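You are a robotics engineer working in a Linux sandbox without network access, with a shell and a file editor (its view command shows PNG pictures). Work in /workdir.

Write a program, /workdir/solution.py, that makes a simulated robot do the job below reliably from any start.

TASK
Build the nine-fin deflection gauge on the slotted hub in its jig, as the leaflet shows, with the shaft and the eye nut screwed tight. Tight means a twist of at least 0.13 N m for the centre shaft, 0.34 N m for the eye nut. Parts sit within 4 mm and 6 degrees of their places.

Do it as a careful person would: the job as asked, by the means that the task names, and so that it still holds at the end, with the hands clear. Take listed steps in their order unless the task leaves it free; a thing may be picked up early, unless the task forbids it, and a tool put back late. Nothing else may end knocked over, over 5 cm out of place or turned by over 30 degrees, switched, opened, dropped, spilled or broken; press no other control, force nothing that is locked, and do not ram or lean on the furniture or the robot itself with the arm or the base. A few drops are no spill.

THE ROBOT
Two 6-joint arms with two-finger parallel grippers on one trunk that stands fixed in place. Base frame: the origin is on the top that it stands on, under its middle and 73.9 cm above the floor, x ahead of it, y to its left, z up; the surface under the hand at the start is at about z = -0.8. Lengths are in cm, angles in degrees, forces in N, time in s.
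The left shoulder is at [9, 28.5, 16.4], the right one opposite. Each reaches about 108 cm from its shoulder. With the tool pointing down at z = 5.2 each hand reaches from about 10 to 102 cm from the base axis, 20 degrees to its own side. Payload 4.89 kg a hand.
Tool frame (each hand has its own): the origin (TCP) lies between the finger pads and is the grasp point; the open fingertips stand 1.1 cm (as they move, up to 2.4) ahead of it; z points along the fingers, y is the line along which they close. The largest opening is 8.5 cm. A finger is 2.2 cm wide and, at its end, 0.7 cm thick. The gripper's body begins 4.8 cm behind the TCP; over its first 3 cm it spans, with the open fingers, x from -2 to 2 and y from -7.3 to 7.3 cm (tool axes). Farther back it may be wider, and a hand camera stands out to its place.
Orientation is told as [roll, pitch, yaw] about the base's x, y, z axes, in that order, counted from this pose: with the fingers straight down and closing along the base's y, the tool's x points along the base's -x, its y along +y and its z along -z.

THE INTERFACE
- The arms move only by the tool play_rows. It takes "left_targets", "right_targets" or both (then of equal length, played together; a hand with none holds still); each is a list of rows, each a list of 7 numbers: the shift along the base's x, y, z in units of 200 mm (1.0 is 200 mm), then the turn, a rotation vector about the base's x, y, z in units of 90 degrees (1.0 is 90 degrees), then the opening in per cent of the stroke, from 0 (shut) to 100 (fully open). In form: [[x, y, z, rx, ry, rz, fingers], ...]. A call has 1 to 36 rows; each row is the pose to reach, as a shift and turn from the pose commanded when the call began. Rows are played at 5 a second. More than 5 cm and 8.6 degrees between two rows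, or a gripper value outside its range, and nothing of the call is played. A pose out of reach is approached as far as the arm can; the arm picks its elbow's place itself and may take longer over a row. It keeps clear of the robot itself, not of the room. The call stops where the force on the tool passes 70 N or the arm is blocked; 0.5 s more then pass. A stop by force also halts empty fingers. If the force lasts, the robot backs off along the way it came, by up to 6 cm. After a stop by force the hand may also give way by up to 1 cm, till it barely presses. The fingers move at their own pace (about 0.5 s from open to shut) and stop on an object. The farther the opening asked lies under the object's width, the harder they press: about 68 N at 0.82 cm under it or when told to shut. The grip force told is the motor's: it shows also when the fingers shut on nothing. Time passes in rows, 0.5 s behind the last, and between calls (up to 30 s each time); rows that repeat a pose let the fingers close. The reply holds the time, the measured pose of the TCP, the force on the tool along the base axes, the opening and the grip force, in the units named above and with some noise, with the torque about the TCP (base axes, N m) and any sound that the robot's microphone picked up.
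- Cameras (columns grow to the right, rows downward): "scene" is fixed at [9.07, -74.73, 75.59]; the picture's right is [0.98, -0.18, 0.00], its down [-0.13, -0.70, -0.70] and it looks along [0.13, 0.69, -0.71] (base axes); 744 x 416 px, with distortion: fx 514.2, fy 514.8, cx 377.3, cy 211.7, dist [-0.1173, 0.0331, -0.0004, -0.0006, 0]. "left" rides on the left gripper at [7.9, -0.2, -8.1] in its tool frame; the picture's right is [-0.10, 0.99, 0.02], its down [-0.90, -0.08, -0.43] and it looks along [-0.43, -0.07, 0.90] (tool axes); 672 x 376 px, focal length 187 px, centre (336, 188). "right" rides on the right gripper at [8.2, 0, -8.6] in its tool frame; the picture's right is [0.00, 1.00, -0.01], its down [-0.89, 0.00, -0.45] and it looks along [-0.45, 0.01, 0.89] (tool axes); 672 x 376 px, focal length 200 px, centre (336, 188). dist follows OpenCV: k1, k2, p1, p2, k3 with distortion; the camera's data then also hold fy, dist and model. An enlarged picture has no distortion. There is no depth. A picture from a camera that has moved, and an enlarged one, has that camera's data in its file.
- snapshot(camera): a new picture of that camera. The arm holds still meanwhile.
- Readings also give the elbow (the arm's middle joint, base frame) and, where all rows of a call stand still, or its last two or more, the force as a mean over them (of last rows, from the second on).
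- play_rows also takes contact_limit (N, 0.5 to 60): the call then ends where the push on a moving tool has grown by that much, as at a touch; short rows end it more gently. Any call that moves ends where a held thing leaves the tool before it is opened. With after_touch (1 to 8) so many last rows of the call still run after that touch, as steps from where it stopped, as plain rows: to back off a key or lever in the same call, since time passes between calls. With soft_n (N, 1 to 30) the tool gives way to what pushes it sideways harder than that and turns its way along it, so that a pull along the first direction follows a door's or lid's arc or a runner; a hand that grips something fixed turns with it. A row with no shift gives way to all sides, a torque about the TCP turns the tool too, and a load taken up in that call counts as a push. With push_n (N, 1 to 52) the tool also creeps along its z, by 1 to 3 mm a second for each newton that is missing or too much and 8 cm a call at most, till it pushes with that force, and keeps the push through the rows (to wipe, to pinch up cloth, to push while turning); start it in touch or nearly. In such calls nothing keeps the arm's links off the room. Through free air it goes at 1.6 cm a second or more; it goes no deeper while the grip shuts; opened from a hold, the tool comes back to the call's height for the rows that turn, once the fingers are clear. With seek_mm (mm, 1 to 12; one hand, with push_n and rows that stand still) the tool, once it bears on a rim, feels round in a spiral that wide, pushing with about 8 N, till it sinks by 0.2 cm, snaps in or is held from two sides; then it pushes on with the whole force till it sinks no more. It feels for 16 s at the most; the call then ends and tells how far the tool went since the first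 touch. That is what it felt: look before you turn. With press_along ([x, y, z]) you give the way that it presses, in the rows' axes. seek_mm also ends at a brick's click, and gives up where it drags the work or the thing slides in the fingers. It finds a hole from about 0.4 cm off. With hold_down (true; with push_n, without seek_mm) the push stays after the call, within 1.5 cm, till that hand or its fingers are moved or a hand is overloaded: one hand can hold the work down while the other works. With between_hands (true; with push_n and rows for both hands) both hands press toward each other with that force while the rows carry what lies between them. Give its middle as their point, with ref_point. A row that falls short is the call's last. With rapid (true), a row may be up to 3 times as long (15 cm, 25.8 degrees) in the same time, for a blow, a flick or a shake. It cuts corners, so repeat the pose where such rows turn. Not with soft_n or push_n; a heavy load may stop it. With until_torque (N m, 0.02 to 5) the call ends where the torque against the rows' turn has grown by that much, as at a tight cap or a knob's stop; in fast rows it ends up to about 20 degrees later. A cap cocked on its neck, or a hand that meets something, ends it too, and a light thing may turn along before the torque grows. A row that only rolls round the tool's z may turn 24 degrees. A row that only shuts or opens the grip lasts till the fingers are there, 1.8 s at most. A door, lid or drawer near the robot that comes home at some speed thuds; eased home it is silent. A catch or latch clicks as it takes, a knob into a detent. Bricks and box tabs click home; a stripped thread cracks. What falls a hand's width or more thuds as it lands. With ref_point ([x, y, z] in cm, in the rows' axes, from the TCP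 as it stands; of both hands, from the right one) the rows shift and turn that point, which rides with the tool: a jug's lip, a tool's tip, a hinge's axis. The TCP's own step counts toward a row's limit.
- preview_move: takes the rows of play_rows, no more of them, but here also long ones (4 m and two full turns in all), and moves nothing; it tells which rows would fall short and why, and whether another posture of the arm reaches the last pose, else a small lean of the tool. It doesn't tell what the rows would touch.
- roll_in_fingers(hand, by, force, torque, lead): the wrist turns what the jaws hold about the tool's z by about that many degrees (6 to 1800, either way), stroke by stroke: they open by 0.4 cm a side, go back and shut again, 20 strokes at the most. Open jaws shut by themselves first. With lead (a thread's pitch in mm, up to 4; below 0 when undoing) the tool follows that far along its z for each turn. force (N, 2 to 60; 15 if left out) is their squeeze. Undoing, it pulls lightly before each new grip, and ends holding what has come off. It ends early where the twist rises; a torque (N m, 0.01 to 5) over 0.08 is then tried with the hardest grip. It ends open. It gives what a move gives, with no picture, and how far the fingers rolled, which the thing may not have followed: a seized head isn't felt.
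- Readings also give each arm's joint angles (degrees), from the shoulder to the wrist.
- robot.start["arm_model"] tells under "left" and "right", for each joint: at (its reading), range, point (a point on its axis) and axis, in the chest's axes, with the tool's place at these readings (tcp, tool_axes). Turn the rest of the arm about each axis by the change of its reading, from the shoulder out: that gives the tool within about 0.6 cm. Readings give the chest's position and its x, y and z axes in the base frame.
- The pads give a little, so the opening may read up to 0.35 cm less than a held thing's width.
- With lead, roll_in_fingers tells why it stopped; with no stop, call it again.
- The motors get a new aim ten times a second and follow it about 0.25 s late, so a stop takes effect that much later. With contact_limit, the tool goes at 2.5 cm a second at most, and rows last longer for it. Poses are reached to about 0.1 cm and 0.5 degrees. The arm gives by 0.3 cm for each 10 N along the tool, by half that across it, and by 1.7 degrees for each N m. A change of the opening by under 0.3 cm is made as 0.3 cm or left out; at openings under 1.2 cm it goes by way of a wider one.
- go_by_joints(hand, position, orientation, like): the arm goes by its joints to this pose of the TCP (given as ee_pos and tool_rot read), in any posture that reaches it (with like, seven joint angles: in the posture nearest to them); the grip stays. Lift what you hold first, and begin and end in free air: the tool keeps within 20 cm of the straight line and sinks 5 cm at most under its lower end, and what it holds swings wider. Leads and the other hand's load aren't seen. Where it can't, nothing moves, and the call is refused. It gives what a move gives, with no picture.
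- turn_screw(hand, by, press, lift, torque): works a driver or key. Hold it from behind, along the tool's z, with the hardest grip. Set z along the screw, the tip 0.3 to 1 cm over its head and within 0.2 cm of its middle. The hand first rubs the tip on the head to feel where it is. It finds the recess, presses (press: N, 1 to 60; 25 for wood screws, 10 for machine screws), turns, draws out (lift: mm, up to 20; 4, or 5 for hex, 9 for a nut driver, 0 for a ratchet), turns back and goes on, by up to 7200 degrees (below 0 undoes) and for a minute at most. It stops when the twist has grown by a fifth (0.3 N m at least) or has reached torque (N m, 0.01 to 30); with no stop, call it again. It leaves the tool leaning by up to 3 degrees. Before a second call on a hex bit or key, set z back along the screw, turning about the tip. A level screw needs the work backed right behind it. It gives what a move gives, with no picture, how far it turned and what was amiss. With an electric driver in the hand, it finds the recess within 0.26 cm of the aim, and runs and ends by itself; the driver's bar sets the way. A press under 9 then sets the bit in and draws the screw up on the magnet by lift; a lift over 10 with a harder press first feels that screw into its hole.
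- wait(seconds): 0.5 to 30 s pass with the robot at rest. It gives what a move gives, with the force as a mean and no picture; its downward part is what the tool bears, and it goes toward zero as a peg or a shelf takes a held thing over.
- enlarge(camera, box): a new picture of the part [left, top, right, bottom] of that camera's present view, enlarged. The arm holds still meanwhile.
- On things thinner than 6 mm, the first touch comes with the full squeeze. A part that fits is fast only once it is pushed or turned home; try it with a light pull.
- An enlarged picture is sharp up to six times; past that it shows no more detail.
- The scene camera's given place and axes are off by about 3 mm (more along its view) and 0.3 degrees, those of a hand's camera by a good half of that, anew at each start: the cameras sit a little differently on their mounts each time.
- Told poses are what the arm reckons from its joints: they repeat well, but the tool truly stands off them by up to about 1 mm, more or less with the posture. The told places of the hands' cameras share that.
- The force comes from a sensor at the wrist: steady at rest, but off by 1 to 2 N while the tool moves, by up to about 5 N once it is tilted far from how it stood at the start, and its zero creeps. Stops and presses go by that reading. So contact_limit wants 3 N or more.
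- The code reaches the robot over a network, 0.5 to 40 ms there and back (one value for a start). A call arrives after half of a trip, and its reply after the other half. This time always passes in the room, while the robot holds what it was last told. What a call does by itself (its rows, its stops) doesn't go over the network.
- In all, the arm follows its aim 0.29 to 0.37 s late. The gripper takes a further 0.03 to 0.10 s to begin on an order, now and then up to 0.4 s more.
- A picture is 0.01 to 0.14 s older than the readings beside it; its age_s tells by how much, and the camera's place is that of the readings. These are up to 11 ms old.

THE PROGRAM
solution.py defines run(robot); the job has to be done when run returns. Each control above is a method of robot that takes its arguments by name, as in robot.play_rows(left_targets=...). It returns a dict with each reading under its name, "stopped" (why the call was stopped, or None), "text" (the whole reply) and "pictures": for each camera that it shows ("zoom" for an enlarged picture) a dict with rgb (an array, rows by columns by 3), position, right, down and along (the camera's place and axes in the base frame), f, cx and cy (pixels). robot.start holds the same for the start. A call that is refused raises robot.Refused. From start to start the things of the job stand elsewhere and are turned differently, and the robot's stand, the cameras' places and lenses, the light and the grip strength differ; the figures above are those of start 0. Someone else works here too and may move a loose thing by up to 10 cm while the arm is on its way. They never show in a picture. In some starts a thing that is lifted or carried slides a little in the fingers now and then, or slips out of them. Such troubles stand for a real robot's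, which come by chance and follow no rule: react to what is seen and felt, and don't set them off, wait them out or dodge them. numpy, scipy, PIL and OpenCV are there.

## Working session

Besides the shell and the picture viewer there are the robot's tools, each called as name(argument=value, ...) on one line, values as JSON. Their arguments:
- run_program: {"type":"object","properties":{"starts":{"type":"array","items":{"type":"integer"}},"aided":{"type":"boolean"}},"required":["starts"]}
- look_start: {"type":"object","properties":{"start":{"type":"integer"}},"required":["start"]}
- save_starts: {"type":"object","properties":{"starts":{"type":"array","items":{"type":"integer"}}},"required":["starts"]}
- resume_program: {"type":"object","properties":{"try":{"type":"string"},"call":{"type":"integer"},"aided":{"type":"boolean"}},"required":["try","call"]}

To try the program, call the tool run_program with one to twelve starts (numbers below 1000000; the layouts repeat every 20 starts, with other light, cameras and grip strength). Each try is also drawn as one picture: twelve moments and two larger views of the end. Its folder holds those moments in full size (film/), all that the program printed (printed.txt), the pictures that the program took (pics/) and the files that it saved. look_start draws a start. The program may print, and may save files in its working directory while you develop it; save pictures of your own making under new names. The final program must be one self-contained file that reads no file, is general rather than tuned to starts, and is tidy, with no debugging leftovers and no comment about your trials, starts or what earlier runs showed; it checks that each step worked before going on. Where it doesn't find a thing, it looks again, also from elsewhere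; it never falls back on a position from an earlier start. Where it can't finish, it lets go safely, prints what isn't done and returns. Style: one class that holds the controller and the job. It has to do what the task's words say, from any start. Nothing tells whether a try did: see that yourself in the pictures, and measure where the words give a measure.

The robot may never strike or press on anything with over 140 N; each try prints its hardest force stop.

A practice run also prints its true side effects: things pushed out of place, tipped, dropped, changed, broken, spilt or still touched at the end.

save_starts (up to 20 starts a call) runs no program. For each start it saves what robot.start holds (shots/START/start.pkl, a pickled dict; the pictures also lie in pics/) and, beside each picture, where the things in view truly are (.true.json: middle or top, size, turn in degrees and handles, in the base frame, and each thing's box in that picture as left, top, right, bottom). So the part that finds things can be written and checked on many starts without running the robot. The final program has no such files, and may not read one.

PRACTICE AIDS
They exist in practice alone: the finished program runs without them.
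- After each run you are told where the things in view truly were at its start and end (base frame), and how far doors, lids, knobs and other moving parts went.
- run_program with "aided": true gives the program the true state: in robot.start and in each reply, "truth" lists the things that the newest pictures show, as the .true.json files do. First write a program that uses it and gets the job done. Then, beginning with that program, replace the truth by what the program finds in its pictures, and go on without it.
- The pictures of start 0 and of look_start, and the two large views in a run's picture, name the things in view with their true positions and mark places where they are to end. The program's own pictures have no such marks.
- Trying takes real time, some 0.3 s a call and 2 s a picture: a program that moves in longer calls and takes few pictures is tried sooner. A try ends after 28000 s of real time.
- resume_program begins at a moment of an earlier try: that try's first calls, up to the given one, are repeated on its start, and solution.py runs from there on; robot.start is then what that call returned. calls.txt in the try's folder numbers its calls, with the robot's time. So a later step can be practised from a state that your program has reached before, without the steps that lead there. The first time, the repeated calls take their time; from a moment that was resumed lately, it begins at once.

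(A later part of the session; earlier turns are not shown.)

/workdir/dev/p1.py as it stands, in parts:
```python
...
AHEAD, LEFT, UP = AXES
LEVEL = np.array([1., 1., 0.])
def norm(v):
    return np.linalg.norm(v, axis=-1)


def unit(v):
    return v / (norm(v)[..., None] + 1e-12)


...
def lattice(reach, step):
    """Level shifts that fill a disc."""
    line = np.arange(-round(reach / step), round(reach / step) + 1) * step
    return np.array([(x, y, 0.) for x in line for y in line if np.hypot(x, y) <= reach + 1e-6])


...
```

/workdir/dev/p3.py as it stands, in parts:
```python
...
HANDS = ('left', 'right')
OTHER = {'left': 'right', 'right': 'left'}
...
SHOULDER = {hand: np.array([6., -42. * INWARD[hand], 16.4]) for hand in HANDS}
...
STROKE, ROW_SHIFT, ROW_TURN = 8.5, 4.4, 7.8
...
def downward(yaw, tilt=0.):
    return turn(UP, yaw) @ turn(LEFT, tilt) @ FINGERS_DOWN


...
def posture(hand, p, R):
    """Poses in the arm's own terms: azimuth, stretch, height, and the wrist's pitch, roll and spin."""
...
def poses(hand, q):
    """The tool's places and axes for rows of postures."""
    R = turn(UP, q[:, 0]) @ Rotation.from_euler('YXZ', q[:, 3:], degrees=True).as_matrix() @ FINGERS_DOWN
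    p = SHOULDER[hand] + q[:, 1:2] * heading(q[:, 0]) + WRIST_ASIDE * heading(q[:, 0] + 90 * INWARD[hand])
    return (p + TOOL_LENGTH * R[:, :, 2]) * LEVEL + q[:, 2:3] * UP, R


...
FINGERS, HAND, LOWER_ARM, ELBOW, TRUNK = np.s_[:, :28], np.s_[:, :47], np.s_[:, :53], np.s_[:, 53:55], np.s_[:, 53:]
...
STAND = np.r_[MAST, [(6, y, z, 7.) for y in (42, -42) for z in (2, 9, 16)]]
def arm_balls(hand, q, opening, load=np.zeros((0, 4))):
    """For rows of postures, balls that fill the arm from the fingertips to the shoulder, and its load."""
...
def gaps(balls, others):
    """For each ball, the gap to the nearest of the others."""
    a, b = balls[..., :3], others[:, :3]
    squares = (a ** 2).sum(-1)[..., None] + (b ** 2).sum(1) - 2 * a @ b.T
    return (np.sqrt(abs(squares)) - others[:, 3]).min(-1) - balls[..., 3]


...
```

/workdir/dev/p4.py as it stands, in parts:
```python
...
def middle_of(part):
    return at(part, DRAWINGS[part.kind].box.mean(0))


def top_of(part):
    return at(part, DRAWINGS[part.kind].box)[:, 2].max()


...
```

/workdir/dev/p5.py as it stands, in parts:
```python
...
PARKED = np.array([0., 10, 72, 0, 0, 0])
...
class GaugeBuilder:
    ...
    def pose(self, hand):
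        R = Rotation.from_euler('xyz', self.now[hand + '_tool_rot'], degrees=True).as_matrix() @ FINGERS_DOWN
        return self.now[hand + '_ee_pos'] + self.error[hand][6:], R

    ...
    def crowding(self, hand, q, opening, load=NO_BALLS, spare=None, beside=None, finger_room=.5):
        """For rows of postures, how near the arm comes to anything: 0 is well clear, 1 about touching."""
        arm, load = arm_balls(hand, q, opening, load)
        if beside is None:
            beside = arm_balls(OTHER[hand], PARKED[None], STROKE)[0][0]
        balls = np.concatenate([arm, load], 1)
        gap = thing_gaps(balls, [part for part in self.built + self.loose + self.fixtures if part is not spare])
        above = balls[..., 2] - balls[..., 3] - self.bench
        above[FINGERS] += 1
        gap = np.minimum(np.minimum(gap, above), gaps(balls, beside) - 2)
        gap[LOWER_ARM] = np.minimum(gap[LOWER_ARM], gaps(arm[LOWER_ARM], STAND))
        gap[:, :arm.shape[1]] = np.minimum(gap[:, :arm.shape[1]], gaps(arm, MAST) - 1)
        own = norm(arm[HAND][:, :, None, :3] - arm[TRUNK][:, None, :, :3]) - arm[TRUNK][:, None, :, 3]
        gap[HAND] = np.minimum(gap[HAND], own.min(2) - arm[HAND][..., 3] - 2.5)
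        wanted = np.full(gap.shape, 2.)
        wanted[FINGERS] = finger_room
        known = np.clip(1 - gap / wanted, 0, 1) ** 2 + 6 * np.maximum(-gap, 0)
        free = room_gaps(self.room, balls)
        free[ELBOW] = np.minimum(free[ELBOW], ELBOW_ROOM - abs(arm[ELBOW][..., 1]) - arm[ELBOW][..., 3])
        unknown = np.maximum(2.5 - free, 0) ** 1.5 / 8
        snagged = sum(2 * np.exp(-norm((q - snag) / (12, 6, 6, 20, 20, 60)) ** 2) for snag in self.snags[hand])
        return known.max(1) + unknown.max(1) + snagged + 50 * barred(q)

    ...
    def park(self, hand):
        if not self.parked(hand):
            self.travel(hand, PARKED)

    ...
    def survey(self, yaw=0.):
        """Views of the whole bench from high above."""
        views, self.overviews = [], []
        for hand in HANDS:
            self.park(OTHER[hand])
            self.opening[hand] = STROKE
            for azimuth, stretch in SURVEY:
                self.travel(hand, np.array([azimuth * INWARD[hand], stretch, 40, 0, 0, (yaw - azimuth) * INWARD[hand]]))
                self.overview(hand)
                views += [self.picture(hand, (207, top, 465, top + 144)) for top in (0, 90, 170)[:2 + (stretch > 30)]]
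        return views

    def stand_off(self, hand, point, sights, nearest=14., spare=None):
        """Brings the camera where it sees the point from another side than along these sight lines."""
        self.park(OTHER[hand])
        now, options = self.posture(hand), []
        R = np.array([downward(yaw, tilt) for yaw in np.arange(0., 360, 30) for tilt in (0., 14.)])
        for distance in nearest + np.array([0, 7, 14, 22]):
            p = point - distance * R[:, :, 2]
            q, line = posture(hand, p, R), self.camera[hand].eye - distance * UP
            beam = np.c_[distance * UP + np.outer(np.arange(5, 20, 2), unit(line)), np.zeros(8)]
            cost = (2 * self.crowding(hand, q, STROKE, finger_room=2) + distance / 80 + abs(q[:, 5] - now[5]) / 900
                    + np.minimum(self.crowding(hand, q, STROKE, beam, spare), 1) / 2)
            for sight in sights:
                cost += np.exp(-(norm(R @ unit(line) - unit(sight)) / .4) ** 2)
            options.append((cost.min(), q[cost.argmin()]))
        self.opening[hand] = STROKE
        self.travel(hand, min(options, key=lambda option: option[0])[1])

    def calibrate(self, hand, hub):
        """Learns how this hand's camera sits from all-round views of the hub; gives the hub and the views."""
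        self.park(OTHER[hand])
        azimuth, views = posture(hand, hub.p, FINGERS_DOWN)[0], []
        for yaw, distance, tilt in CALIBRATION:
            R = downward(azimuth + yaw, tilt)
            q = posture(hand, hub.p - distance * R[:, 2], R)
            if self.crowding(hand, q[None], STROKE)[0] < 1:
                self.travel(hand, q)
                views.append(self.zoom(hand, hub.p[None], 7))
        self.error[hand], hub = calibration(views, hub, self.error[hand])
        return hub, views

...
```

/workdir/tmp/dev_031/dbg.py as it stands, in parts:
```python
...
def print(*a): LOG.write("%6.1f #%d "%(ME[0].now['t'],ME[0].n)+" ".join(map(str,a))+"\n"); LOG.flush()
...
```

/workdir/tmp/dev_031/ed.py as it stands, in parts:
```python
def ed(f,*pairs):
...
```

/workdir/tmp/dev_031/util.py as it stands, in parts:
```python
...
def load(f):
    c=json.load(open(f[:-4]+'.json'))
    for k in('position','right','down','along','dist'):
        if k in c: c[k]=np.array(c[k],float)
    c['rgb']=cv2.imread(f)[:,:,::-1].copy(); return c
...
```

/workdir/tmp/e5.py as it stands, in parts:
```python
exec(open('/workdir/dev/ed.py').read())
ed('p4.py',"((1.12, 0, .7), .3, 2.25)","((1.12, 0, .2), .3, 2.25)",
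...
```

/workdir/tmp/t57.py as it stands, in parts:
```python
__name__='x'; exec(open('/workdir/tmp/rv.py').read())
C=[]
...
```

```bash
cd /workdir/runs/040_start432; sed -n 394,416p calls.txt | tr '\n' ';'; ls pics | grep png | awk -F_ '$1>=420 && $1<=470' | tr '\n' ' '; ls o039* o04* ; cd /workdir; cat dev/p2.py
```

```text
394 863.8 s play_rows;395 863.8 s enlarge;396 866.9 s play_rows;397 866.9 s enlarge;398 868.4 s play_rows;399 868.4 s enlarge;400 869.9 s play_rows;401 871.4 s play_rows;402 871.4 s enlarge;403 872.9 s play_rows;404 872.9 s enlarge;405 875.0 s play_rows;406 875.0 s enlarge;407 880.4 s play_rows;408 880.4 s enlarge;409 881.9 s play_rows;410 881.9 s enlarge;411 890.6 s play_rows;412 893.0 s play_rows;413 893.0 s enlarge;414 894.5 s play_rows;415 894.5 s enlarge;416 896.2 s play_rows;426_zoom.png 438_zoom.png 440_zoom.png 442_zoom.png 445_zoom.png 447_zoom.png 449_zoom.png 451_zoom.png 453_zoom.png 457_zoom.png 459_zoom.png 462_zoom.png 464_zoom.png 466_zoom.png 468_zoom.png 470_zoom.png o0395_sits_collar.jpg
o0399_m_nut.jpg
o0415_m_nut.jpg
o0488_m_nut.jpg
# ---------------------------------------------------------------- pictures

def view_of(picture, hand, tool):
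    """A picture with its camera's place and axes, both as told and as corrected."""
    told = np.stack([picture['right'], picture['down'], picture['along']], 1)
    eye = np.array(picture['position'], float)
    return Record(rgb=picture['rgb'], f=picture['f'], centre=np.array([picture['cx'], picture['cy']]) - .5,
                  told_eye=eye, told_axes=told, eye=eye, axes=told, hand=hand, tool=tool, blind=np.zeros((0, 4)))


def remount(view, error):
    """Corrects the camera's told place by a shift and a turn in the tool's axes and a shift of the arm."""
    view.eye = view.told_eye + view.tool @ error[:3] + error[6:]
    view.axes = turn(view.tool @ error[3:6]) @ view.told_axes


def project(view, points):
    q = ((points - view.eye) @ view.axes).astype(np.float32)
    return q[..., :2] * np.float32(view.f) / np.maximum(q[..., 2:], 1e-3) + view.centre.astype(np.float32)


def shown(view, pixels, margin=2):
    height, width = view.rgb.shape[:2]
    x, y = pixels[..., 0], pixels[..., 1]
    return (x > margin) & (y > margin) & (x < width - 1 - margin) & (y < height - 1 - margin)


def sample(image, pixels):
    flat = pixels.reshape(len(pixels), -1, 2)
    return cv2.remap(image, flat, None, cv2.INTER_LINEAR).reshape(pixels.shape[:-1] + image.shape[2:])


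def blur(image, sigma):
    return cv2.GaussianBlur(image, (0, 0), sigma)


def tones(rgb):
    """The colours, mixed and scaled so that the wood's grain and the noise make steps of about one."""
    image = blur(np.sqrt(rgb.astype(np.float32) + 8), .7)
    steps = np.concatenate([(image[1::3, ::3] - image[:-1:3, ::3]).reshape(-1, 3),
                            (image[::3, 1::3] - image[::3, :-1:3]).reshape(-1, 3)])
    calm = steps[norm(steps) <= np.percentile(norm(steps), 80)]
    spread, mix = np.linalg.eigh(calm.T @ calm / len(calm))
    return cv2.transform(image, (mix / np.sqrt(spread + .02 * spread.max() + 1e-6)).T)


def edge_field(tone):
    """For each pixel twice the direction across its edge, as a vector that is 1 long on a clear edge."""
    dx, dy = (cv2.Sobel(tone, cv2.CV_32F, *order, scale=1 / 8) for order in ((1, 0), (0, 1)))
    xx, yy, xy = (cv2.transform(a, np.ones((1, 3))) for a in (dx * dx, dy * dy, dx * dy))
    return np.dstack([xx - yy, 2 * xy]) / (xx + yy + 12)[..., None]


def cut(views, part, margin):
    """The pieces of these views that show the part, made ready for measuring."""
    pieces = []
    for view in views:
        corners = at(part, DRAWINGS[part.kind].box)
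        depth = (corners - view.eye) @ view.axes[:, 2]
        pixels, pixel = project(view, corners), depth.mean() / view.f
        if depth.min() < 2:
            continue
        low = np.maximum(pixels.min(0) - (margin + 2) / pixel, 0).astype(int)
        high = np.minimum(pixels.max(0) + (margin + 2) / pixel, view.rgb.shape[1::-1]).astype(int)
        if (high - low).min() > 16 and shown(view, pixels).sum() >= 2:
            piece = Record(**vars(view))
            piece.rgb, piece.centre, piece.pixel = view.rgb[low[1]:high[1], low[0]:high[0]], view.centre - low, pixel
            piece.tone = tones(piece.rgb)
            piece.field = edge_field(piece.tone)
            pieces.append(piece)
    return pieces


def seen_edges(part, view, others=()):
    """Points on the part's edges that the view can show, their tangents and the ways across them."""
    points, tangents = outline(part, view.eye)
    sight = unit(points - view.eye)
    across = np.cross(tangents, sight)
    keep = shown(view, project(view, points)) & (norm(across) > (np.arange(len(points)) * .618) % 1 * .8 + .05)
    balls = view.blind[:, :3] - view.eye
    along = sight @ balls.T
    keep &= ~((norm(balls) ** 2 - along ** 2 < view.blind[:, 3] ** 2) & (along > 0)
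              & (along < norm(points - view.eye)[:, None])).any(1)
    for other in others:
        keep[keep] = ~hidden(points[keep], view.eye, other)
    return points[keep], tangents[keep], unit(across[keep])


def likeness(part, pieces, shifts=np.zeros((1, 3)), others=(), step=0.):
    """For each shift of the part, the share of its edges that the pictures show."""
    total, count = np.zeros(len(shifts)), 20
    for view in pieces:
        points, tangents, _ = seen_edges(part, view, others)
        if len(points):
            dx, dy = unit(project(view, points + .1 * tangents) - project(view, points)).T
            field = blur(view.field, max(.5 * step / view.pixel, .3))
            found = sample(field, project(view, points + shifts[:, None]))
            total -= found[..., 0] @ (dx * dx - dy * dy) + found[..., 1] @ (2 * dx * dy)
            count += len(points)
    return total / count


def search(guesses, pieces, shifts, step, others=()):
    """The guess and shift that the pictures bear out best."""
    scores = np.array([likeness(guess, pieces, shifts, others, step) for guess in guesses])
    which, where = np.unravel_index(scores.argmax(), scores.shape)
    return moved(guesses[which], shifts[where])


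def edge_offsets(view, points, tangents, across, reach):
    """How far across each point the picture's edge lies, and how clear it is."""
    step = max(reach / 6, .7 * view.pixel)
    offsets = np.arange(-7.5, 8) * step
    probes = (points[:, None, None] + offsets[:, None, None] * across[:, None, None]
              + np.array([-.07, 0, .07])[:, None] * tangents[:, None, None])
    rise = norm(np.diff(sample(view.tone, project(view, probes)).mean(2), axis=1))
    middle = np.arange(-6, 7) * step
    before, here, after = rise[:, :-2], rise[:, 1:-1], rise[:, 2:]
    clear = here ** 2 / (here ** 2 + 12 * step / view.pixel) * (here >= before) * (here > after)
    best = (clear * np.sqrt(np.sqrt(here)) * np.exp(-(middle / max(reach, 2 * view.pixel)) ** 2 * 2)).argmax(1)
    pick = np.arange(len(points)), best
    fine = .5 * (after - before)[pick] / np.maximum((2 * here - before - after)[pick], 1e-6)
    return middle[best] + np.clip(fine, -.5, .5) * step, clear[pick]


def fit(part, pieces, slack, reach=.4, others=(), axes=AXES):
    """Lays the part's edges on those in the pictures.

    slack tells how far it may shift along and turn about the axes, and grow in width and height.
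    """
    slack, gone = np.r_[slack, np.zeros(8 - len(slack))], np.zeros(8)
    for reach in np.r_[np.geomspace(reach, .08, 5), .08]:
        middle = at(part, DRAWINGS[part.kind].box.mean(0))
        rows, offsets, weights, widths = [], [], [], []
        for view in pieces:
            points, tangents, across = seen_edges(part, view, others)
            if len(points):
                offset, clear = edge_offsets(view, points, tangents, across, reach)
                growth = (points - part.p) @ part.R * (across @ part.R)
                rows.append(np.c_[across @ axes, np.radians(np.cross(points - middle, across) @ axes),
                                  growth[:, :2].sum(1), growth[:, 2]] * slack)
                offsets.append(offset)
                weights.append(clear / (.05 ** 2 + (3 * view.pixel) ** 2))
                widths.append(np.full(len(points), max(reach / 2, view.pixel)))
        if not rows:
            break
        rows, offsets, weights, widths = map(np.concatenate, (rows, offsets, weights, widths))
        step = np.zeros(8)
        for _ in range(4):
            weighted = rows.T * weights / (1 + ((offsets - rows @ step) / widths) ** 2) ** 2
            step = np.linalg.solve(weighted @ rows + np.eye(8), weighted @ offsets - gone)
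        gone += step
        step *= slack
        R = turn(axes @ step[3:6])
        part = thing(part.kind, middle + axes @ step[:3] + R @ (part.p - middle), R @ part.R,
                     part.size * (1 + step[[6, 6, 7]]))
    return part


def mounting_error(sightings):
    """The camera's mounting error under which the (view, place) sightings of one thing agree.

    The thing's true place and its size against the assumed one are given along with it.
    """
    slack = np.r_[np.repeat([.2, .15, .15, 10], 3), .1]
    mean = np.mean([place for _, place in sightings], 0)
    rows, gaps = [], []
    for view, place in sightings:
        ray = place - view.eye
        swing = np.radians(np.cross(AXES, ray).T)
        weight = (AXES - .85 * np.outer(unit(ray), unit(ray))) / .02
        rows.append(weight @ np.c_[view.tool, swing @ view.tool, swing, -AXES, ray] * slack)
        gaps.append(weight @ (mean - place))
    rows, gaps = np.concatenate(rows), np.concatenate(gaps)
    solved = np.linalg.solve(rows.T @ rows + np.eye(len(slack)), rows.T @ gaps) * slack
    return solved[:6], mean + solved[9:12], 1 + solved[12]


def calibration(views, hub, error):
    """The camera's error and the hub, bettered until these all-round views of the hub agree."""
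    for reach, rises in ((1.5, (-2, -1, 0, 1, 2)), (.3, (0,))):
        pieces, guesses = cut(views, hub, reach), [moved(hub, z * UP) for z in rises]
        alone = [fit(search(guesses, [piece], lattice(reach, .15), .15), [piece], [1, 1, 1, 0, 0, 5], .3)
                 for piece in pieces]
        sightings = [(piece, seen.p) for piece, seen in zip(pieces, alone) if likeness(seen, [piece])[0] > .5]
        if len(sightings) < 5:
            raise RuntimeError("that isn't the hub")
        step, place, scale = mounting_error(sightings)
        error, hub = error + np.r_[step, 0, 0, 0], thing('hub', place, hub.R, hub.size * (scale, scale, 1))
        for view in pieces + views:
            remount(view, error)
    return error, fit(hub, pieces[:4], [1, 1, 1, 0, 0, 5, .05])


# ---------------------------------------------------------------- searching the whole bench

CORNER, EXTENT = np.array([-20., -72., 0.]), np.array([104, 140, 50])
FINE = 8


def unblocked(view):
    """The pixels that the robot itself doesn't cover."""
    mask = np.zeros(view.rgb.shape[:2], np.uint8)
    mask[2:-2, 2:-2] = 1
    rim = heading(np.arange(12) * 30.)
    for ball in view.blind:
        sight = ball[:3] - view.eye
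        if sight @ view.axes[:, 2] > ball[3] + .3:
            pixels = project(view, ball[:3] + 1.1 * ball[3] * rim @ frame(sight, view.axes[:, 0]).T)
            cv2.fillConvexPoly(mask, np.clip(pixels, -9999, 9999).astype(np.int32), 0)
    return mask


def from_above(view, image, corner, cells, scale=FINE):
    """The image redrawn on the level plane through the corner; columns run along x, rows along y."""
    lens = np.array([[view.f, 0, view.centre[0]], [0, view.f, view.centre[1]], [0, 0, 1]])
    plane = lens @ view.axes.T @ np.c_[AHEAD / scale, LEFT / scale, corner - view.eye]
    return cv2.warpPerspective(image, plane, tuple(map(int, cells)), flags=cv2.INTER_LINEAR | cv2.WARP_INVERSE_MAP)


def footprint(view, z):
    """The part of the bench's plan that the view shows at this height: its corner, size and slices."""
    height, width = view.rgb.shape[:2]
    rays = np.c_[(np.array(list(product((0, width), (0, height)))) - view.centre) / view.f, np.ones(4)] @ view.axes.T
    spots = (view.eye + rays * (z - view.eye[2]) / np.minimum(rays[:, 2:], -.2) - CORNER)[:, :2] * FINE
    low = np.clip(spots.min(0), 0, EXTENT[:2] * FINE - 8).astype(int)
    high = np.clip(spots.max(0), low + 8, EXTENT[:2] * FINE).astype(int)
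    return np.r_[CORNER[:2] + low / FINE, z], high - low, np.s_[low[1]:high[1], low[0]:high[0]]


def plan_fields(views, heights):
    """For each height, the edges that the views agree on."""
    total = np.zeros((len(heights), *EXTENT[1::-1] * FINE, 3), np.float32)
    for view in views:
        tone, mask = tones(view.rgb), view.unblocked
        for layer, z in zip(total, heights):
            corner, cells, place = footprint(view, z)
            valid = cv2.erode(from_above(view, mask, corner, cells), None, iterations=2)
            layer[place] += np.dstack([edge_field(from_above(view, tone, corner, cells)) * valid[..., None], valid])
    return total[..., :2] / (total[..., 2:] + 1)


def peaks(score, count, apart):
    """The cells of the highest summits of a map, as (row, column)."""
    top = np.argwhere((score == cv2.dilate(score, np.ones((2 * apart + 1,) * 2))) & (score > 0))
    return top[np.argsort(-score[tuple(top.T)])[:count]]


def candidates(views, guesses, heights, count):
    """The places where the edges that a guess has at these heights show best."""
    fields, best, which = plan_fields(views, heights), 0, 0
    for index, guess in enumerate(guesses):
        points, tangents = outline(guess, guess.p + (1, 1, 300))
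        cells = np.round((points - guess.p)[:, 1::-1] * FINE).astype(int)
        half, twice, score, used = abs(cells).max() + 2, heading(2 * bearing(tangents)), 0, 0
        for field, z in zip(fields, heights):
            near = (abs(points[:, 2] - z) < .6) & (abs(tangents[:, 2]) < .5)
            used += near.sum()
            for channel in (0, 1):
                kernel = np.zeros((2 * half + 1,) * 2, np.float32)
                np.add.at(kernel, tuple((cells[near] + half).T), -twice[near, channel])
                score = score + cv2.filter2D(field[..., channel], -1, blur(kernel, .6), borderType=cv2.BORDER_CONSTANT)
        which, best = np.where(score / used > best, index, which), np.maximum(best, score / used)
    return [moved(guesses[which[row, column]], (CORNER + (column / FINE, row / FINE, 0)) * LEVEL)
            for row, column in peaks(best, count, FINE)]


def hub_candidates(views):
    """Places with a nine-fold pattern of dark slots, the clearest first."""
    x, y = np.meshgrid(*[np.arange(-4 * FINE, 4 * FINE + 1) / FINE] * 2)
    band = (abs(np.hypot(x, y) - 3.1) < .8).astype(np.float32)
    wave = band / band.sum() * np.exp(9j * np.arctan2(y, x))
    found = []
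    for view in views:
        corner, cells, _ = footprint(view, HUB_HEIGHT - .5)
        dark = -np.log(from_above(view, cv2.cvtColor(view.rgb, cv2.COLOR_RGB2GRAY), corner, cells) + np.float32(15))
        swing = cv2.filter2D(dark, -1, wave.real) + 1j * cv2.filter2D(dark, -1, wave.imag)
        mean, square = (cv2.filter2D(a, -1, band / band.sum()) for a in (dark, dark * dark))
        score = abs(swing) / np.sqrt(abs(square - mean * mean) + .01)
        for row, column in peaks(score, 1, FINE):
            place, R = corner + (column / FINE, row / FINE, 0), turn(UP, np.angle(swing[row, column], deg=True) / 9)
            found.append((score[row, column], thing('hub', place, R, (.95, .95, 1))))
    return [hub for _, hub in sorted(found, key=lambda pair: -pair[0])]


def bench_height(views, middle, span):
    """The height at which the views show the same grain of the wood round this point."""
    greys = [np.log(cv2.cvtColor(view.rgb, cv2.COLOR_RGB2GRAY) + np.float32(15)) for view in views]
    grains = [np.tanh((blur(grey, 1) - blur(grey, 5)) * 30) * view.unblocked for grey, view in zip(greys, views)]
    heights, scores = middle[2] + np.arange(-span, span, .05), []
    for z in heights:
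        plans = np.array([from_above(view, grain, np.r_[middle[:2] - 16, z], (320, 320), 10)
                          for view, grain in zip(views, grains)])
        scores.append((plans.sum(0) ** 2 - (plans ** 2).sum(0)).sum())
    return heights[np.argmax(scores)]


# ---------------------------------------------------------------- searching for a fin that has fallen

def metal_edges(view):
    """The view with its straight lines, and with those edges that border on something less brown than the bench."""
    red, _, blue = cv2.split(np.log(blur(view.rgb.astype(np.float32), .8) + 3))
    grey = cv2.morphologyEx(np.uint8(red - blue < np.median(red - blue) - .2), cv2.MORPH_OPEN, np.ones((5, 5)))
    field = edge_field(tones(view.rgb)) * (cv2.dilate(grey, None, iterations=4) * view.unblocked)[..., None]
    lines = cv2.createLineSegmentDetector().detect(np.uint8(blue * 45))[0]
    lines = np.reshape([] if lines is None else lines, (-1, 2, 2))
    lines = lines[norm(lines[:, 1] - lines[:, 0]) > 28]
    return Record(**vars(view), field=blur(field, 1.5), faces=blur(grey * (1 - norm(field)), 1.5),
                  rays=np.dstack([(lines - view.centre) / view.f, np.ones(lines.shape[:2])]) @ view.axes.T)


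def edge_support(views, starts, ends, count):
    """How well the views show straight edges between these points, each tried at so many places."""
    total, seen, shares = 0, 1, (np.arange(count, dtype=np.float32)[:, None] + .5) / count
    for view in views:
        a, b = project(view, starts), project(view, ends)
        pixels, along = a[..., None, :] + shares * (b - a)[..., None, :], unit(b - a)
        found, dx, dy = sample(view.field, pixels).mean(-2), along[..., 0], along[..., 1]
        total = total - found[..., 0] * (dx * dx - dy * dy) - found[..., 1] * 2 * dx * dy
        seen = seen + shown(view, pixels).mean(-1)
    return total / seen


def face_support(views, points):
    """How well the views show plain metal at these rows of points."""
    pixels = [project(view, points) for view in views]
    return (sum(sample(view.faces, spots).mean(-1) for view, spots in zip(views, pixels))
            / (1 + sum(shown(view, spots).mean(-1) for view, spots in zip(views, pixels))))


def straight_edges(views, bench, known):
    """The ends of the clearest straight edges in the room that belong to no known thing."""
    edges, best = [], []
    for one, two in permutations(views, 2):
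        normals = np.cross(two.rays[:, 0], two.rays[:, 1])
        depths = (normals @ (two.eye - one.eye))[:, None, None] / np.einsum('mj,nkj->mnk', normals, one.rays)
        ends = (one.eye + one.rays * depths[..., None]).reshape(-1, 2, 3)
        height, length = ends[..., 2] - bench, norm(ends[:, 1] - ends[:, 0])
        edges.append(ends[((height > -.2) & (height < 22)).all(1) & (length > 3.5) & (length < 17.5)])
    edges = np.concatenate(edges)
    edges = edges[thing_gaps(np.c_[edges.mean(1), np.zeros(len(edges))], known) > .15][:30000]
    scores = edge_support(views, edges[:, 0], edges[:, 1], 10) if len(edges) else np.zeros(1)
    while len(best) < 300 and scores.max() > .2:
        a, b = edges[scores.argmax()]
        best.append((a, b))
        scores[(norm(np.cross(edges - a, unit(b - a))).max(1) < .8) & (norm(edges.mean(1) - (a + b) / 2) < 8)] = 0
    return best


def fallen_fins(views, size, bench, known):
    """Guesses at fins in any attitude, the best first: each is swung round an edge that may be a long side of it."""
    views, guesses = [metal_edges(view) for view in views], []
    rim = np.array([(x, 0, z) for x, z in FIN_PROFILE]) * size
    for a, b in straight_edges(views, bench, known):
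        R, anchors = frame(b - a, UP + .01) @ turn(UP, np.arange(0., 360, 6)), []
        for x, _, z in rim[[0, len(FIN_END) - 1]]:
            play = max(rim[-1, 2] - 2 * z - norm(b - a), 0) / 2 + .4
            anchors += [(x, 0, rim[-1, 2] / 2 + slide) for slide in np.arange(-play, play, .3)]
        p = (a + b) / 2 - np.array(anchors) @ R.mT
        corners = p[:, :, None] + (rim @ R.mT)[:, None]
        above_bench = corners[..., 2].min(2) > bench - .5
        scores = (edge_support(views, corners, np.roll(corners, -1, 2), 3).mean(2) * above_bench
                  * np.sqrt(face_support(views, .7 * corners + .3 * corners.mean(2, keepdims=True))))
        swing, anchor = np.unravel_index(scores.argmax(), scores.shape)
        guesses.append((scores.max(), thing('fin', p[swing, anchor], R[swing], size)))
    return [fin for _, fin in sorted(guesses, key=lambda pair: -pair[0])]
```

```bash
cd /workdir/runs/040_start432; python -c "
import cv2,numpy as np,json
fs=[440,442,445,447,449,451,453,457,459]
ims=[cv2.resize(cv2.imread('pics/%d_zoom.png'%f),(448,251)) for f in fs]
for f in fs:
    j=json.load(open('pics/%d_zoom.json'%f)); print(f,j.get('position'),j.get('along'))
cv2.imwrite('/workdir/tmp/a.png',np.vstack([np.hstack(ims[i:i+3]) for i in (0,3,6)]))
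"
```

```text
440 [1.95, -24.05, 39.54] [0.2092, -0.0352, -0.9772]
442 [1.97, -24.14, 39.58] [0.2088, -0.0356, -0.9773]
445 [4.13, -26.27, 44.94] [0.2104, -0.0359, -0.977]
447 [4.12, -26.32, 45.04] [0.2105, -0.0342, -0.977]
449 [3.59, -25.57, 44.89] [0.2025, 0.0701, -0.9768]
451 [-3.9, -23.89, 66.36] [-0.1587, 0.1379, -0.9776]
453 [-3.84, -23.85, 66.23] [-0.1601, 0.1368, -0.9776]
457 [2.03, -23.93, 40.4] [0.2109, -0.0396, -0.9767]
459 [2.14, -24.02, 40.36] [0.2116, -0.0393, -0.9765]
```

View /workdir/tmp/a.png

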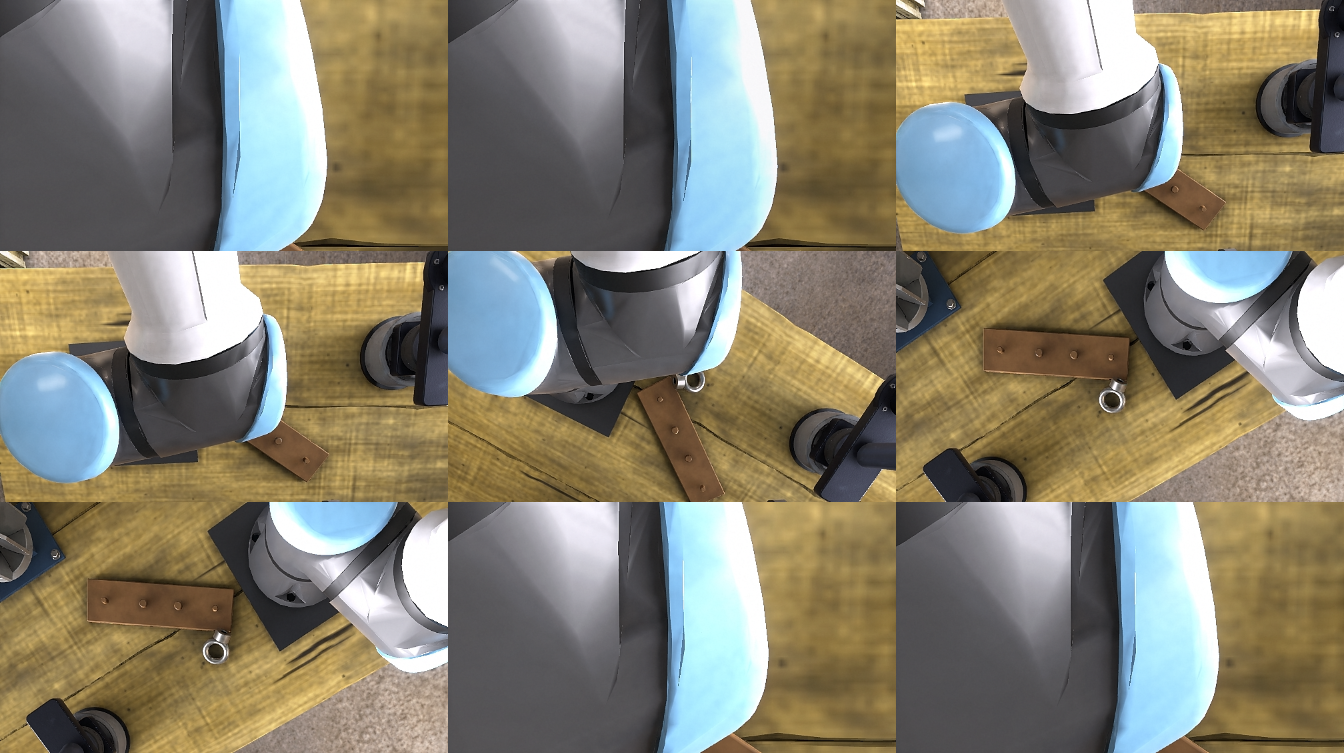

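```bash
cd /workdir; cat tmp/rv.py; cat dev/ed.py; cat dev/build.sh; sed -n 1,110p dev/p1.py; cp -r dev tmp/dev_040
```

```text
__name__='x'; exec(open('/workdir/tmp/t21.py').read()); exec(open('/workdir/tmp/t22.py').read().split('\n',1)[1])
import re,json
def pic(d,call,k):
    d='/workdir/runs/'+d; calls=[int(l.split()[0]) for l in open(d+'/calls.txt') if 'enlarge' in l or 'snapshot' in l]
    files=sorted((f for f in glob.glob(d+'/pics/*.json') if '/000_' not in f),key=lambda f:int(os.path.basename(f).split('_')[0]))
    f=files[calls.index(call)]; q=json.load(open(f)); q['rgb']=cv2.imread(f[:-4]+'png')[:,:,::-1].copy()
    v=view_of(q,'left',AXES); v.unblocked=unblocked(v); return v
def states(d): return sorted(int(f[-8:-4]) for f in glob.glob(f'/workdir/runs/{d}/state*.pkl'))
def pic2(d,c,k,hand=None):
    v=pic(d,c,None)
    if hand is None: hand=min(HANDS,key=lambda h:abs(np.log(v.f/k.camera[h].f)*0)+norm((v.told_axes@k.camera[h].axes.T)[:,2]+UP))
    cam=k.camera[hand]; v.tool=v.told_axes@cam.axes.T; v.hand=hand; v.tcp=v.told_eye-v.tool@cam.eye+k.error[hand][6:]; remount(v,k.error[hand]); return v
def ed(f,*pairs):
    f='/workdir/dev/'+f; s=open(f).read()
    for a,b in zip(pairs[::2],pairs[1::2]):
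        if isinstance(a,tuple):
            assert s.count(a[0])==1,(a,s.count(a[0])); i=s.index(a[0]); j=s.index(a[1],i+1) if a[1] else len(s); s=s[:i]+b+s[j:]
        else:
            assert s.count(a)==1,(a,s.count(a)); s=s.replace(a,b)
    open(f,'w').write(s)
#!/bin/bash
# build.sh -> final; build.sh dbg [try call [steps]] -> debug build
cd /workdir
python - "$@" <<'P'
import sys,os
s='\n\n\n'.join(open(f'dev/p{i}.py').read().rstrip() for i in range(1,6))+'\n'
a=sys.argv[1:]
if a: s+=open('dev/dbg.py').read()+'RESUME=%r\nSTEPS=%s\n'%((a[1],int(a[2])) if a[1:] else None,a[3] if a[3:] else 99)
if a: s+='DROPS=%r\nSEED=%s\n'%(os.environ.get('DROPS','').split(),os.environ.get('SEED',0))
open('solution.py','w').write(s); compile(s,'s','exec')
P
"""Builds the nine-fin deflection gauge: shaft, nine fins, nose cap, washer, collar, eye nut.

Lengths are in cm and angles in degrees.  A thing is a drawing of a part together with a place,
a turn and a size; it is found by laying the drawing's edges over the hand cameras' pictures.
"""
from contextlib import suppress
from functools import partial
from itertools import cycle, groupby, pairwise, permutations, product
from types import SimpleNamespace as Record

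import cv2
import numpy as np
from scipy import ndimage
from scipy.spatial.transform import Rotation

cv2.setNumThreads(1)

# ---------------------------------------------------------------- geometry

AXES = np.eye(3)
AHEAD, LEFT, UP = AXES
LEVEL = np.array([1., 1., 0.])


def norm(v):
    return np.linalg.norm(v, axis=-1)


def unit(v):
    return v / (norm(v)[..., None] + 1e-12)


def wrap(angle):
    return (angle + 180) % 360 - 180


def heading(angle):
    a = np.radians(angle)
    return np.stack([np.cos(a), np.sin(a), 0 * a], -1)


def bearing(v):
    return np.degrees(np.arctan2(v[..., 1], v[..., 0]))


def turn(axis, angle=1.):
    return Rotation.from_rotvec(np.multiply.outer(angle, axis), degrees=True).as_matrix()


def turn_of(R):
    return Rotation.from_matrix(R).as_rotvec(degrees=True)


def frame(z, x):
    """The axes with this z whose x lies nearest to the given one."""
    z = unit(z)
    x = unit(x - z * (x @ z))
    return np.stack([x, np.cross(z, x), z], 1)


def lattice(reach, step):
    """Level shifts that fill a disc."""
    line = np.arange(-round(reach / step), round(reach / step) + 1) * step
    return np.array([(x, y, 0.) for x in line for y in line if np.hypot(x, y) <= reach + 1e-6])


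# ---------------------------------------------------------------- drawings of the parts

GRAIN = 0.02
SPACING = 0.2


def strung(a, b):
    """Evenly spaced points between two corners."""
    count = max(1, round(norm(b - a) / SPACING))
    return a + np.outer((np.arange(count) + .5) / count, b - a)


def solid(profile, thickness=None, smooth=False, R=AXES, p=(0, 0, 0)):
    """An anticlockwise x-z profile, revolved about z or, given a thickness, drawn out along y.

    creases holds (point, tangent, normal, normal) and skin (point, normal, half facet) rows.
    """
    corners = np.array([(x, 0., z) for x, z in profile])
    following = np.roll(corners, -1, 0)
    normals = unit(np.cross(LEFT, following - corners))
    creases, skin = [], []
    for a, b, normal, before in zip(corners, following, normals, np.roll(normals, 1, 0)):
        if thickness:
            half = LEFT * thickness / 2
            creases += [(q, LEFT, normal, before) for q in strung(a - half, a + half)]
            creases += [(q + s * half, unit(b - a), normal, s * LEFT) for q in strung(a, b) for s in (1, -1)]
            continue
        count = max(round(2 * np.pi * max(a[0], .5) / SPACING), 1)
        if smooth:
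            skin += [(Z @ (a + b) / 2, Z @ normal, Z @ unit(b - a) * np.tan(np.pi / len(corners)))
                     for Z in turn(UP, np.arange(count) * 360 / count)]
            continue
        if a[0] > 0:
            creases += [(Z @ a, Z @ LEFT, Z @ normal, Z @ before) for Z in turn(UP, np.arange(count) * 360 / count)]
        if abs(normal[0]) > .9 and min(a[0], b[0]) > 0 and normal[0] > 0:
            skin += [(Z @ q, Z @ normal, Z @ LEFT * np.tan(np.pi / 45))
                     for Z in turn(UP, np.arange(45) * 8.) for q in strung(a, b)]
    low = corners[:, ::2].min(0) - 2 * GRAIN - (0 if thickness else .2, 0)
    drawn = corners[:, ::2] - np.outer((corners[:, 0] == 0) & (not thickness), (.2, 0))
    cells = np.round((drawn - low) / GRAIN).astype(np.int32)
    filled = cv2.fillPoly(np.zeros(cells.max(0)[::-1] + 3, np.uint8), [cells], 1)
    creases, skin = np.reshape(creases, (-1, 4, 3)) @ R.T, np.reshape(skin, (-1, 3, 3)) @ R.T
    creases[:, 0] += p
    skin[:, 0] += p
```

```bash
cd /workdir; cat tmp/t21.py | head -40; echo ------; cat tmp/t22.py | head -40; sed -n 110,260p dev/p1.py | grep -v '^$' | tail -90
```

```text
exec(open('/workdir/dev/t.py').read())
import pickle,glob
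def stock(f):
    a,b,s=pickle.load(open(f,'rb'))
    def un(d):
        v=Record(**d); v.rgb=cv2.imdecode(v.rgb,1); v.unblocked=unblocked(v); return v
    return [un(d) for d in a],[un(d) for d in b],Record(**s)
if __name__=='__main__':
    vs,ov,s=stock('/workdir/runs/017_start103/stock0089.pkl')
    save('a.png',grid([v.rgb for v in vs[:12]],3,.7))
------
exec(open('/workdir/dev/t.py').read())
import pickle
class K(GaugeBuilder):
    def __init__(s,d,n):
        vars(s).update(pickle.load(open(f'/workdir/runs/{d}/state{n:04d}.pkl','rb'))); z=np.load(f'/workdir/runs/{d}/room.npz'); s.room=Record(floor=z['floor'],distance=z['distance'].astype(np.float32))
        s.P={h:tuple(a[0] for a in poses(h,PARKED[None])) for h in HANDS}
    def pose(s,h): return s.P[h]
    def width(s,h): return s.opening[h]
    def play(s,h,p,R,**o):
        q=posture(h,p,R); b=arm_balls(h,q,s.opening[h])[0]; o=s.arm(OTHER[h])
        D=norm(b[:,:,None,:3]-o[:,:3])-b[:,:,None,3]-o[:,3]; i=np.unravel_index(D.argmin(),D.shape)
        print('   ',h,'rows',len(p),'top %.0f'%p[:,2].max(),'gap %.1f'%D.min(),[int(k) for k in i],'crowd %.2f'%s.crowding(h,q,s.opening[h],beside=o).max(),'end',q[-1].round()); s.P[h]=p[-1],R[-1]
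if __name__=='__main__':
  for P in ([0.,10,72,0,0,0],):
    PARKED=np.array(P); print(P)
    k=K('017_start107',397); part=[p for p in k.loose if p.kind=='collar'][0]; w=k.plan_grasp(part); print(w.hand,w.cost)
    k.opening[w.hand]=w.opening; k.go(w.hand,w.hover,w.R); k.load[w.hand]=in_tool(part,w.p,w.R); seat=k.best_seat(w.hand,k.load[w.hand])[1]; p,R=carrying(k.load[w.hand],seat); k.go(w.hand,p+4*UP,R)
    import glob; n=sorted(int(f[-8:-4]) for f in glob.glob('/workdir/runs/017_start109/state*.pkl') if int(f[-8:-4])<317)[-1]
    k=K('017_start109',n); part=[p for p in k.loose if p.kind=='fin'][0]; w=k.plan_grasp(part); print(w.hand,w.cost)
    k.opening[w.hand]=w.opening; k.go(w.hand,w.hover,w.R); k.load[w.hand]=in_tool(part,w.p,w.R); k.loose=[p for p in k.loose if p is not part]; seat=k.best_seat(w.hand,k.load[w.hand])[1]; p,R=carrying(k.load[w.hand],seat); k.go(w.hand,p+5.5*UP,R)
    for hub in ((27,13,6),(24,15,6)):
      k.P={h:tuple(a[0] for a in poses(h,PARKED[None])) for h in HANDS}; hub=np.array(hub,float); az=posture('right',hub,FINGERS_DOWN)[0]; k.opening['right']=8.5; k.load=dict.fromkeys(HANDS); k.loose=[];k.built=[];k.racks=[]; k.room=room_map([],0,[])
      for yaw,d,t in CALIBRATION[3:]:
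        R=downward(az+yaw,t); k.go('right',hub-d*R[:,2],R)
    skin[:, 0] += p
    return Record(creases=creases, skin=skin, filled=cv2.erode(filled, None, iterations=2), low=low,
                  thickness=thickness, R=R, p=np.array(p, float))
def within(body, points):
    """Which of these points lie inside the solid."""
    q = (points - body.p) @ body.R
    across = q[..., 0] if body.thickness else np.hypot(q[..., 0], q[..., 1])
    rows, columns = body.filled.shape
    row = np.clip((q[..., 2] - body.low[1]) / GRAIN + .5, 0, rows - 1).astype(int)
    column = np.clip((across - body.low[0]) / GRAIN + .5, 0, columns - 1).astype(int)
    inside = body.filled[row, column] > 0
    return inside & (abs(q[..., 1]) < body.thickness / 2 - GRAIN) if body.thickness else inside
def drawing(*bodies, marks=()):
    """A part made of these solids, with further edges marked on it, and the corners of its box."""
    creases = np.concatenate([b.creases for b in bodies] + [np.reshape(marks, (-1, 4, 3))])
    skin = np.concatenate([b.skin for b in bodies])
    points = np.concatenate([creases[:, 0], skin[:, 0]])
    return Record(bodies=bodies, creases=creases, skin=skin,
                  box=np.array(list(product(*zip(points.min(0), points.max(0))))))
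def slot_marks():
    """The rims and the throats of the hub's nine chamfered slots."""
    marks = []
    for Z, (grow, z) in product(turn(UP, np.arange(9) * 40.), ((0, -.15), (.15, 0))):
        corners = np.array([(x, y * (.3 + grow), z) for x, y in
                            ((2.1, -1), (4.42 + grow, -1), (4.42 + grow, 1), (2.1, 1), (2.1, -1))])
        for a, b in list(zip(corners, corners[1:]))[:3 if grow else 4]:
            marks += [(Z @ q, Z @ unit(b - a), UP, UP) for q in strung(a, b)]
    return marks
def ring(bore, radius, height):
    return drawing(solid([(bore, 0), (radius, 0), (radius, height), (bore, height)]))
def plate(length, width, height, posts):
    """A slab with round posts on it, each given by its place, its radius and its top."""
    profile = [(-length / 2, 0), (length / 2, 0), (length / 2, height), (-length / 2, height)]
    return drawing(solid(profile, thickness=width),
                   *[solid([(0, height), (r, height), (r, top), (0, top)], p=(x, y, 0)) for x, y, r, top in posts])
HUB_HEIGHT, STUD_HEIGHT = 6.27, 2.17
BOARD_HEIGHT, RACK_FLOOR, RACK_HEIGHT = 1.15, .75, 2.6
SHAFT_HEIGHT, FIN_HEIGHT, TAB_HEIGHT, FIN_WIDTH = 16.8, 14.26, 1.81, 5.15
EYE_HEIGHT, EYE_RADIUS = 3.57, 1.8
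FIN_END = [(0, 0), (2.25, 0), (2.25, TAB_HEIGHT), (3.4, TAB_HEIGHT), (FIN_WIDTH, 3.87)]
FIN_PROFILE = FIN_END + [(x, FIN_HEIGHT - z) for x, z in FIN_END[::-1]]
DRAWINGS = {
    'hub': drawing(solid([(0, -2), (5.58, -2), (5.58, -.13), (5.45, 0), (1.58, 0), (1.58, .65), (.5, .65),
                          (.5, STUD_HEIGHT), (0, STUD_HEIGHT)]), marks=slot_marks()),
    'shaft': drawing(solid([(0, 0), (1.275, 0), (1.275, 11.6), (.745, 11.6), (.745, 15.23), (.49, 15.4),
                            (.45, SHAFT_HEIGHT), (0, SHAFT_HEIGHT)])),
    'fin': drawing(solid(FIN_PROFILE, thickness=.53)),
    'cap': drawing(solid([(.78, 0), (5.58, 0), (5.58, 1.85), (4.95, 2.4), (1.6, 2.4), (1.6, 4.1), (.78, 4.1)])),
    'washer': ring(.78, 1.72, .5),
    'collar': ring(.78, 2.05, .9),
    'nut': drawing(solid([(.5, 0), (1.37, 0), (1.37, 1.4), (.5, 1.4)]),
                   solid([(EYE_RADIUS + .485 * c, .485 * s) for c, s, _ in heading(np.arange(36) * 10.)],
                         smooth=True, R=turn(AHEAD, 90.), p=(0, 0, EYE_HEIGHT))),
    'jig': plate(10.4, 14.8, .97, [(x, y, .75, 1.1) for x in (-4.2, 4.2) for y in (-6.3, 6.3)]),
    'board': plate(24.6, 6.85, BOARD_HEIGHT,
                   [(side * x, 0, r, 2.1) for side in (1, -1) for x, r in ((2.95, .6), (9.2, .4))]),
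}
def thing(kind, p, R, size):
    return Record(kind=kind, p=np.array(p, float), R=R, size=np.array(size, float))
def moved(part, shift=0., R=AXES):
    return thing(part.kind, part.p + shift, R @ part.R, part.size)
def at(part, points):
    """Where points of the drawing lie in the room."""
    return part.p + (np.asarray(points) * part.size) @ part.R.T
def local(part, points):
    return (points - part.p) @ part.R / part.size
RAY = np.r_[.08, .16, .3:4:.2, 4:18:.4]
def hidden(points, eye, part):
    """Which of these points the part hides from the eye."""
    start = local(part, points)
    probes = start[:, None] + RAY[:, None] * unit(local(part, eye) - start)[:, None]
    return np.any([within(body, probes).any(1) for body in DRAWINGS[part.kind].bodies], 0)
def outline(part, eye):
    """Points and tangents of the part's edges as seen from the eye."""
    creases, skin = DRAWINGS[part.kind].creases, DRAWINGS[part.kind].skin
    origin = local(part, eye)
    creases = creases[np.einsum('nkj,nj->nk', creases[:, 2:], unit(origin - creases[:, 0])).max(1) > .04]
    sight = unit(origin - skin[:, 0])
    grazed = abs((skin[:, 1] * sight).sum(1)) < abs((skin[:, 2] * sight).sum(1))
    points = np.concatenate([creases[:, 0], skin[grazed, 0]])
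    tangents = np.concatenate([creases[:, 1], np.cross(skin[grazed, 1], skin[grazed, 2])])
    sunk = np.r_[(creases[:, 2] == creases[:, 3]).all(1), np.zeros(grazed.sum())]
    seen = ~hidden(at(part, points + .15 * np.outer(sunk, UP)), eye, part)
    return at(part, points[seen]), unit((tangents[seen] * part.size) @ part.R.T)
```

```bash
cd /workdir; cat > tmp/e1.py <<'E'
exec(open('/workdir/dev/ed.py').read())
ed('p3.py',('    a, b = balls[..., :3], others[:, :3]','\n\n# -----'),'''    a, b = balls[..., :3], others[..., :3]
    squares = (a ** 2).sum(-1)[..., None] + (b ** 2).sum(-1)[..., None, :] - 2 * a @ b.mT
    return (np.sqrt(abs(squares)) - others[..., None, :, 3]).min(-1) - balls[..., 3]
''')
ed('p5.py',('        own = norm(arm[HAND]','        wanted = np.full'),'''        gap[HAND] = np.minimum(gap[HAND], gaps(arm[HAND], arm[TRUNK]) - 2.5)
''',
('        """Brings the camera where it sees the point from','        self.opening[hand] = STROKE\n        self.travel(hand, min('),'''        """Brings the camera where it has a free view of the point, from another side than along these sight lines."""
        self.park(OTHER[hand])
        now, options = self.posture(hand), []
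        R = np.array([downward(yaw, tilt) for yaw in np.arange(0., 360, 30) for tilt in (0., 14.)])
        for distance, aside in product(nearest + np.array([0, 7, 14, 22]), (0, .6, -.6)):
            target = distance * (UP + aside * LEFT)
            q, line = posture(hand, point - R @ target, R), self.camera[hand].eye - target
            beam = np.array([(*(target + along * unit(line)), 0) for along in np.arange(5, distance + 6, 2)])
            arm, rays = arm_balls(hand, q, STROKE, beam)
            past_robot = np.minimum(gaps(rays, arm[TRUNK]), gaps(rays, STAND)).min(1)
            cost = (2 * self.crowding(hand, q, STROKE, finger_room=2) + 2 * np.clip(1 - past_robot / 3, 0, 1)
                    + np.minimum(self.crowding(hand, q, STROKE, beam[:8], spare), 1) / 2
                    + distance / 80 + abs(aside) / 3 + abs(q[:, 5] - now[5]) / 900)
            for sight in sights:
                cost += np.exp(-(norm(R @ unit(line) - unit(sight)) / .4) ** 2)
            options.append((cost.min(), q[cost.argmin()]))
''')
E
python tmp/e1.py
cat > tmp/t60.py <<'E'
import sys,time
__name__='x'; exec(open('/workdir/tmp/rv.py').read())
src=open('/workdir/tmp/dev_040/p5.py').read(); i=src.index('    def stand_off'); j=src.index('    def calibrate')
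import textwrap; exec(textwrap.dedent(src[i:j]).replace('def stand_off','def old_stand_off'))
class V(K):
    def travel(s,h,q): s.P[h]=tuple(a[0] for a in poses(h,q[None]))
def views(k,f,hand,point,n,nearest,spare=None):
    k.P={h:tuple(a[0] for a in poses(h,PARKED[None])) for h in HANDS}; sights=[];out=[]
    for _ in range(n):
        f(k,hand,point,list(sights),nearest,spare); p,R=k.pose(hand); eye=p+R@k.camera[hand].eye; sights.append(eye-point)
        balls=np.concatenate([k.arm('left'),k.arm('right'),STAND]); balls=balls[norm(balls[:,:3]-eye)>balls[:,3]+1]
        pts=point+lattice(3,1); sg=unit(pts-eye); b=balls[:,:3]-eye; al=sg@b.T
        vis=1-((norm(b)**2-al**2<balls[:,3]**2)&(al>0)&(al<norm(pts-eye)[:,None])).any(1).mean()
        out.append((vis,k.crowding(hand,k.posture(hand)[None],8.5)[0],min([norm(unit(s)-unit(sights[-1])) for s in sights[:-1]]+[1]),norm(eye-point),abs(((point-p)@R)[1])>1))
    return np.array(out)
k=V('040_start432',395); part=[p for p in k.loose if p.kind=='nut'][0]
for f in (old_stand_off,V.stand_off):
    t=time.time(); print(views(k,f,'right',middle_of(part)*LEVEL+top_of(part)*UP,3,14.,part).round(2)); print(views(k,f,'right',middle_of(part)*LEVEL+4*UP,5,32.).round(2),time.time()-t)
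rng=np.random.default_rng(0); pts=[]
while len(pts)<40:
    p=np.array([rng.uniform(-8,60),rng.uniform(-55,55),1.5])
    if gaps(np.r_[p,0][None],STAND)[0]>5: pts.append(p)
for f in (old_stand_off,V.stand_off):
    o=np.array([views(k,f,min(HANDS,key=lambda h:norm(p-SHOULDER[h])),p,2,14.) for p in pts])
    print('blocked',(o[...,0]<.8).sum(),'crowded',(o[...,1]>.3).sum(),'same',(o[...,2]<.25).sum(),'dist',o[...,3].mean(),'aside',o[...,4].sum())
E
export OMP_NUM_THREADS=1; python tmp/t60.py
```

```text
[[ 0.    0.    1.   37.48  0.  ]
 [ 0.    0.    0.   37.48  0.  ]
 [ 0.    0.    0.   37.48  0.  ]]
[[ 1.    0.    1.   41.38  0.  ]
 [ 1.    0.    0.   41.38  0.  ]
 [ 1.    0.    0.   41.38  0.  ]
 [ 0.    0.    0.02 41.38  0.  ]
 [ 1.    0.    0.13 63.08  0.  ]] 0.333385705947876
[[ 1.    0.    1.   32.96  1.  ]
 [ 1.    0.    0.58 33.4   1.  ]
 [ 1.    0.    0.53 50.44  1.  ]]
[[ 1.    0.    1.   48.26  0.  ]
 [ 1.    0.01  0.47 45.86  1.  ]
 [ 1.    0.    0.53 61.94  1.  ]
 [ 1.    0.    0.41 45.38  1.  ]
 [ 1.    0.01  0.34 53.38  1.  ]] 0.9930408000946045
blocked 4 crowded 10 same 18 dist 31.92417320616687 aside 0.0
blocked 0 crowded 0 same 0 dist 31.003810009729243 aside 41.0
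```

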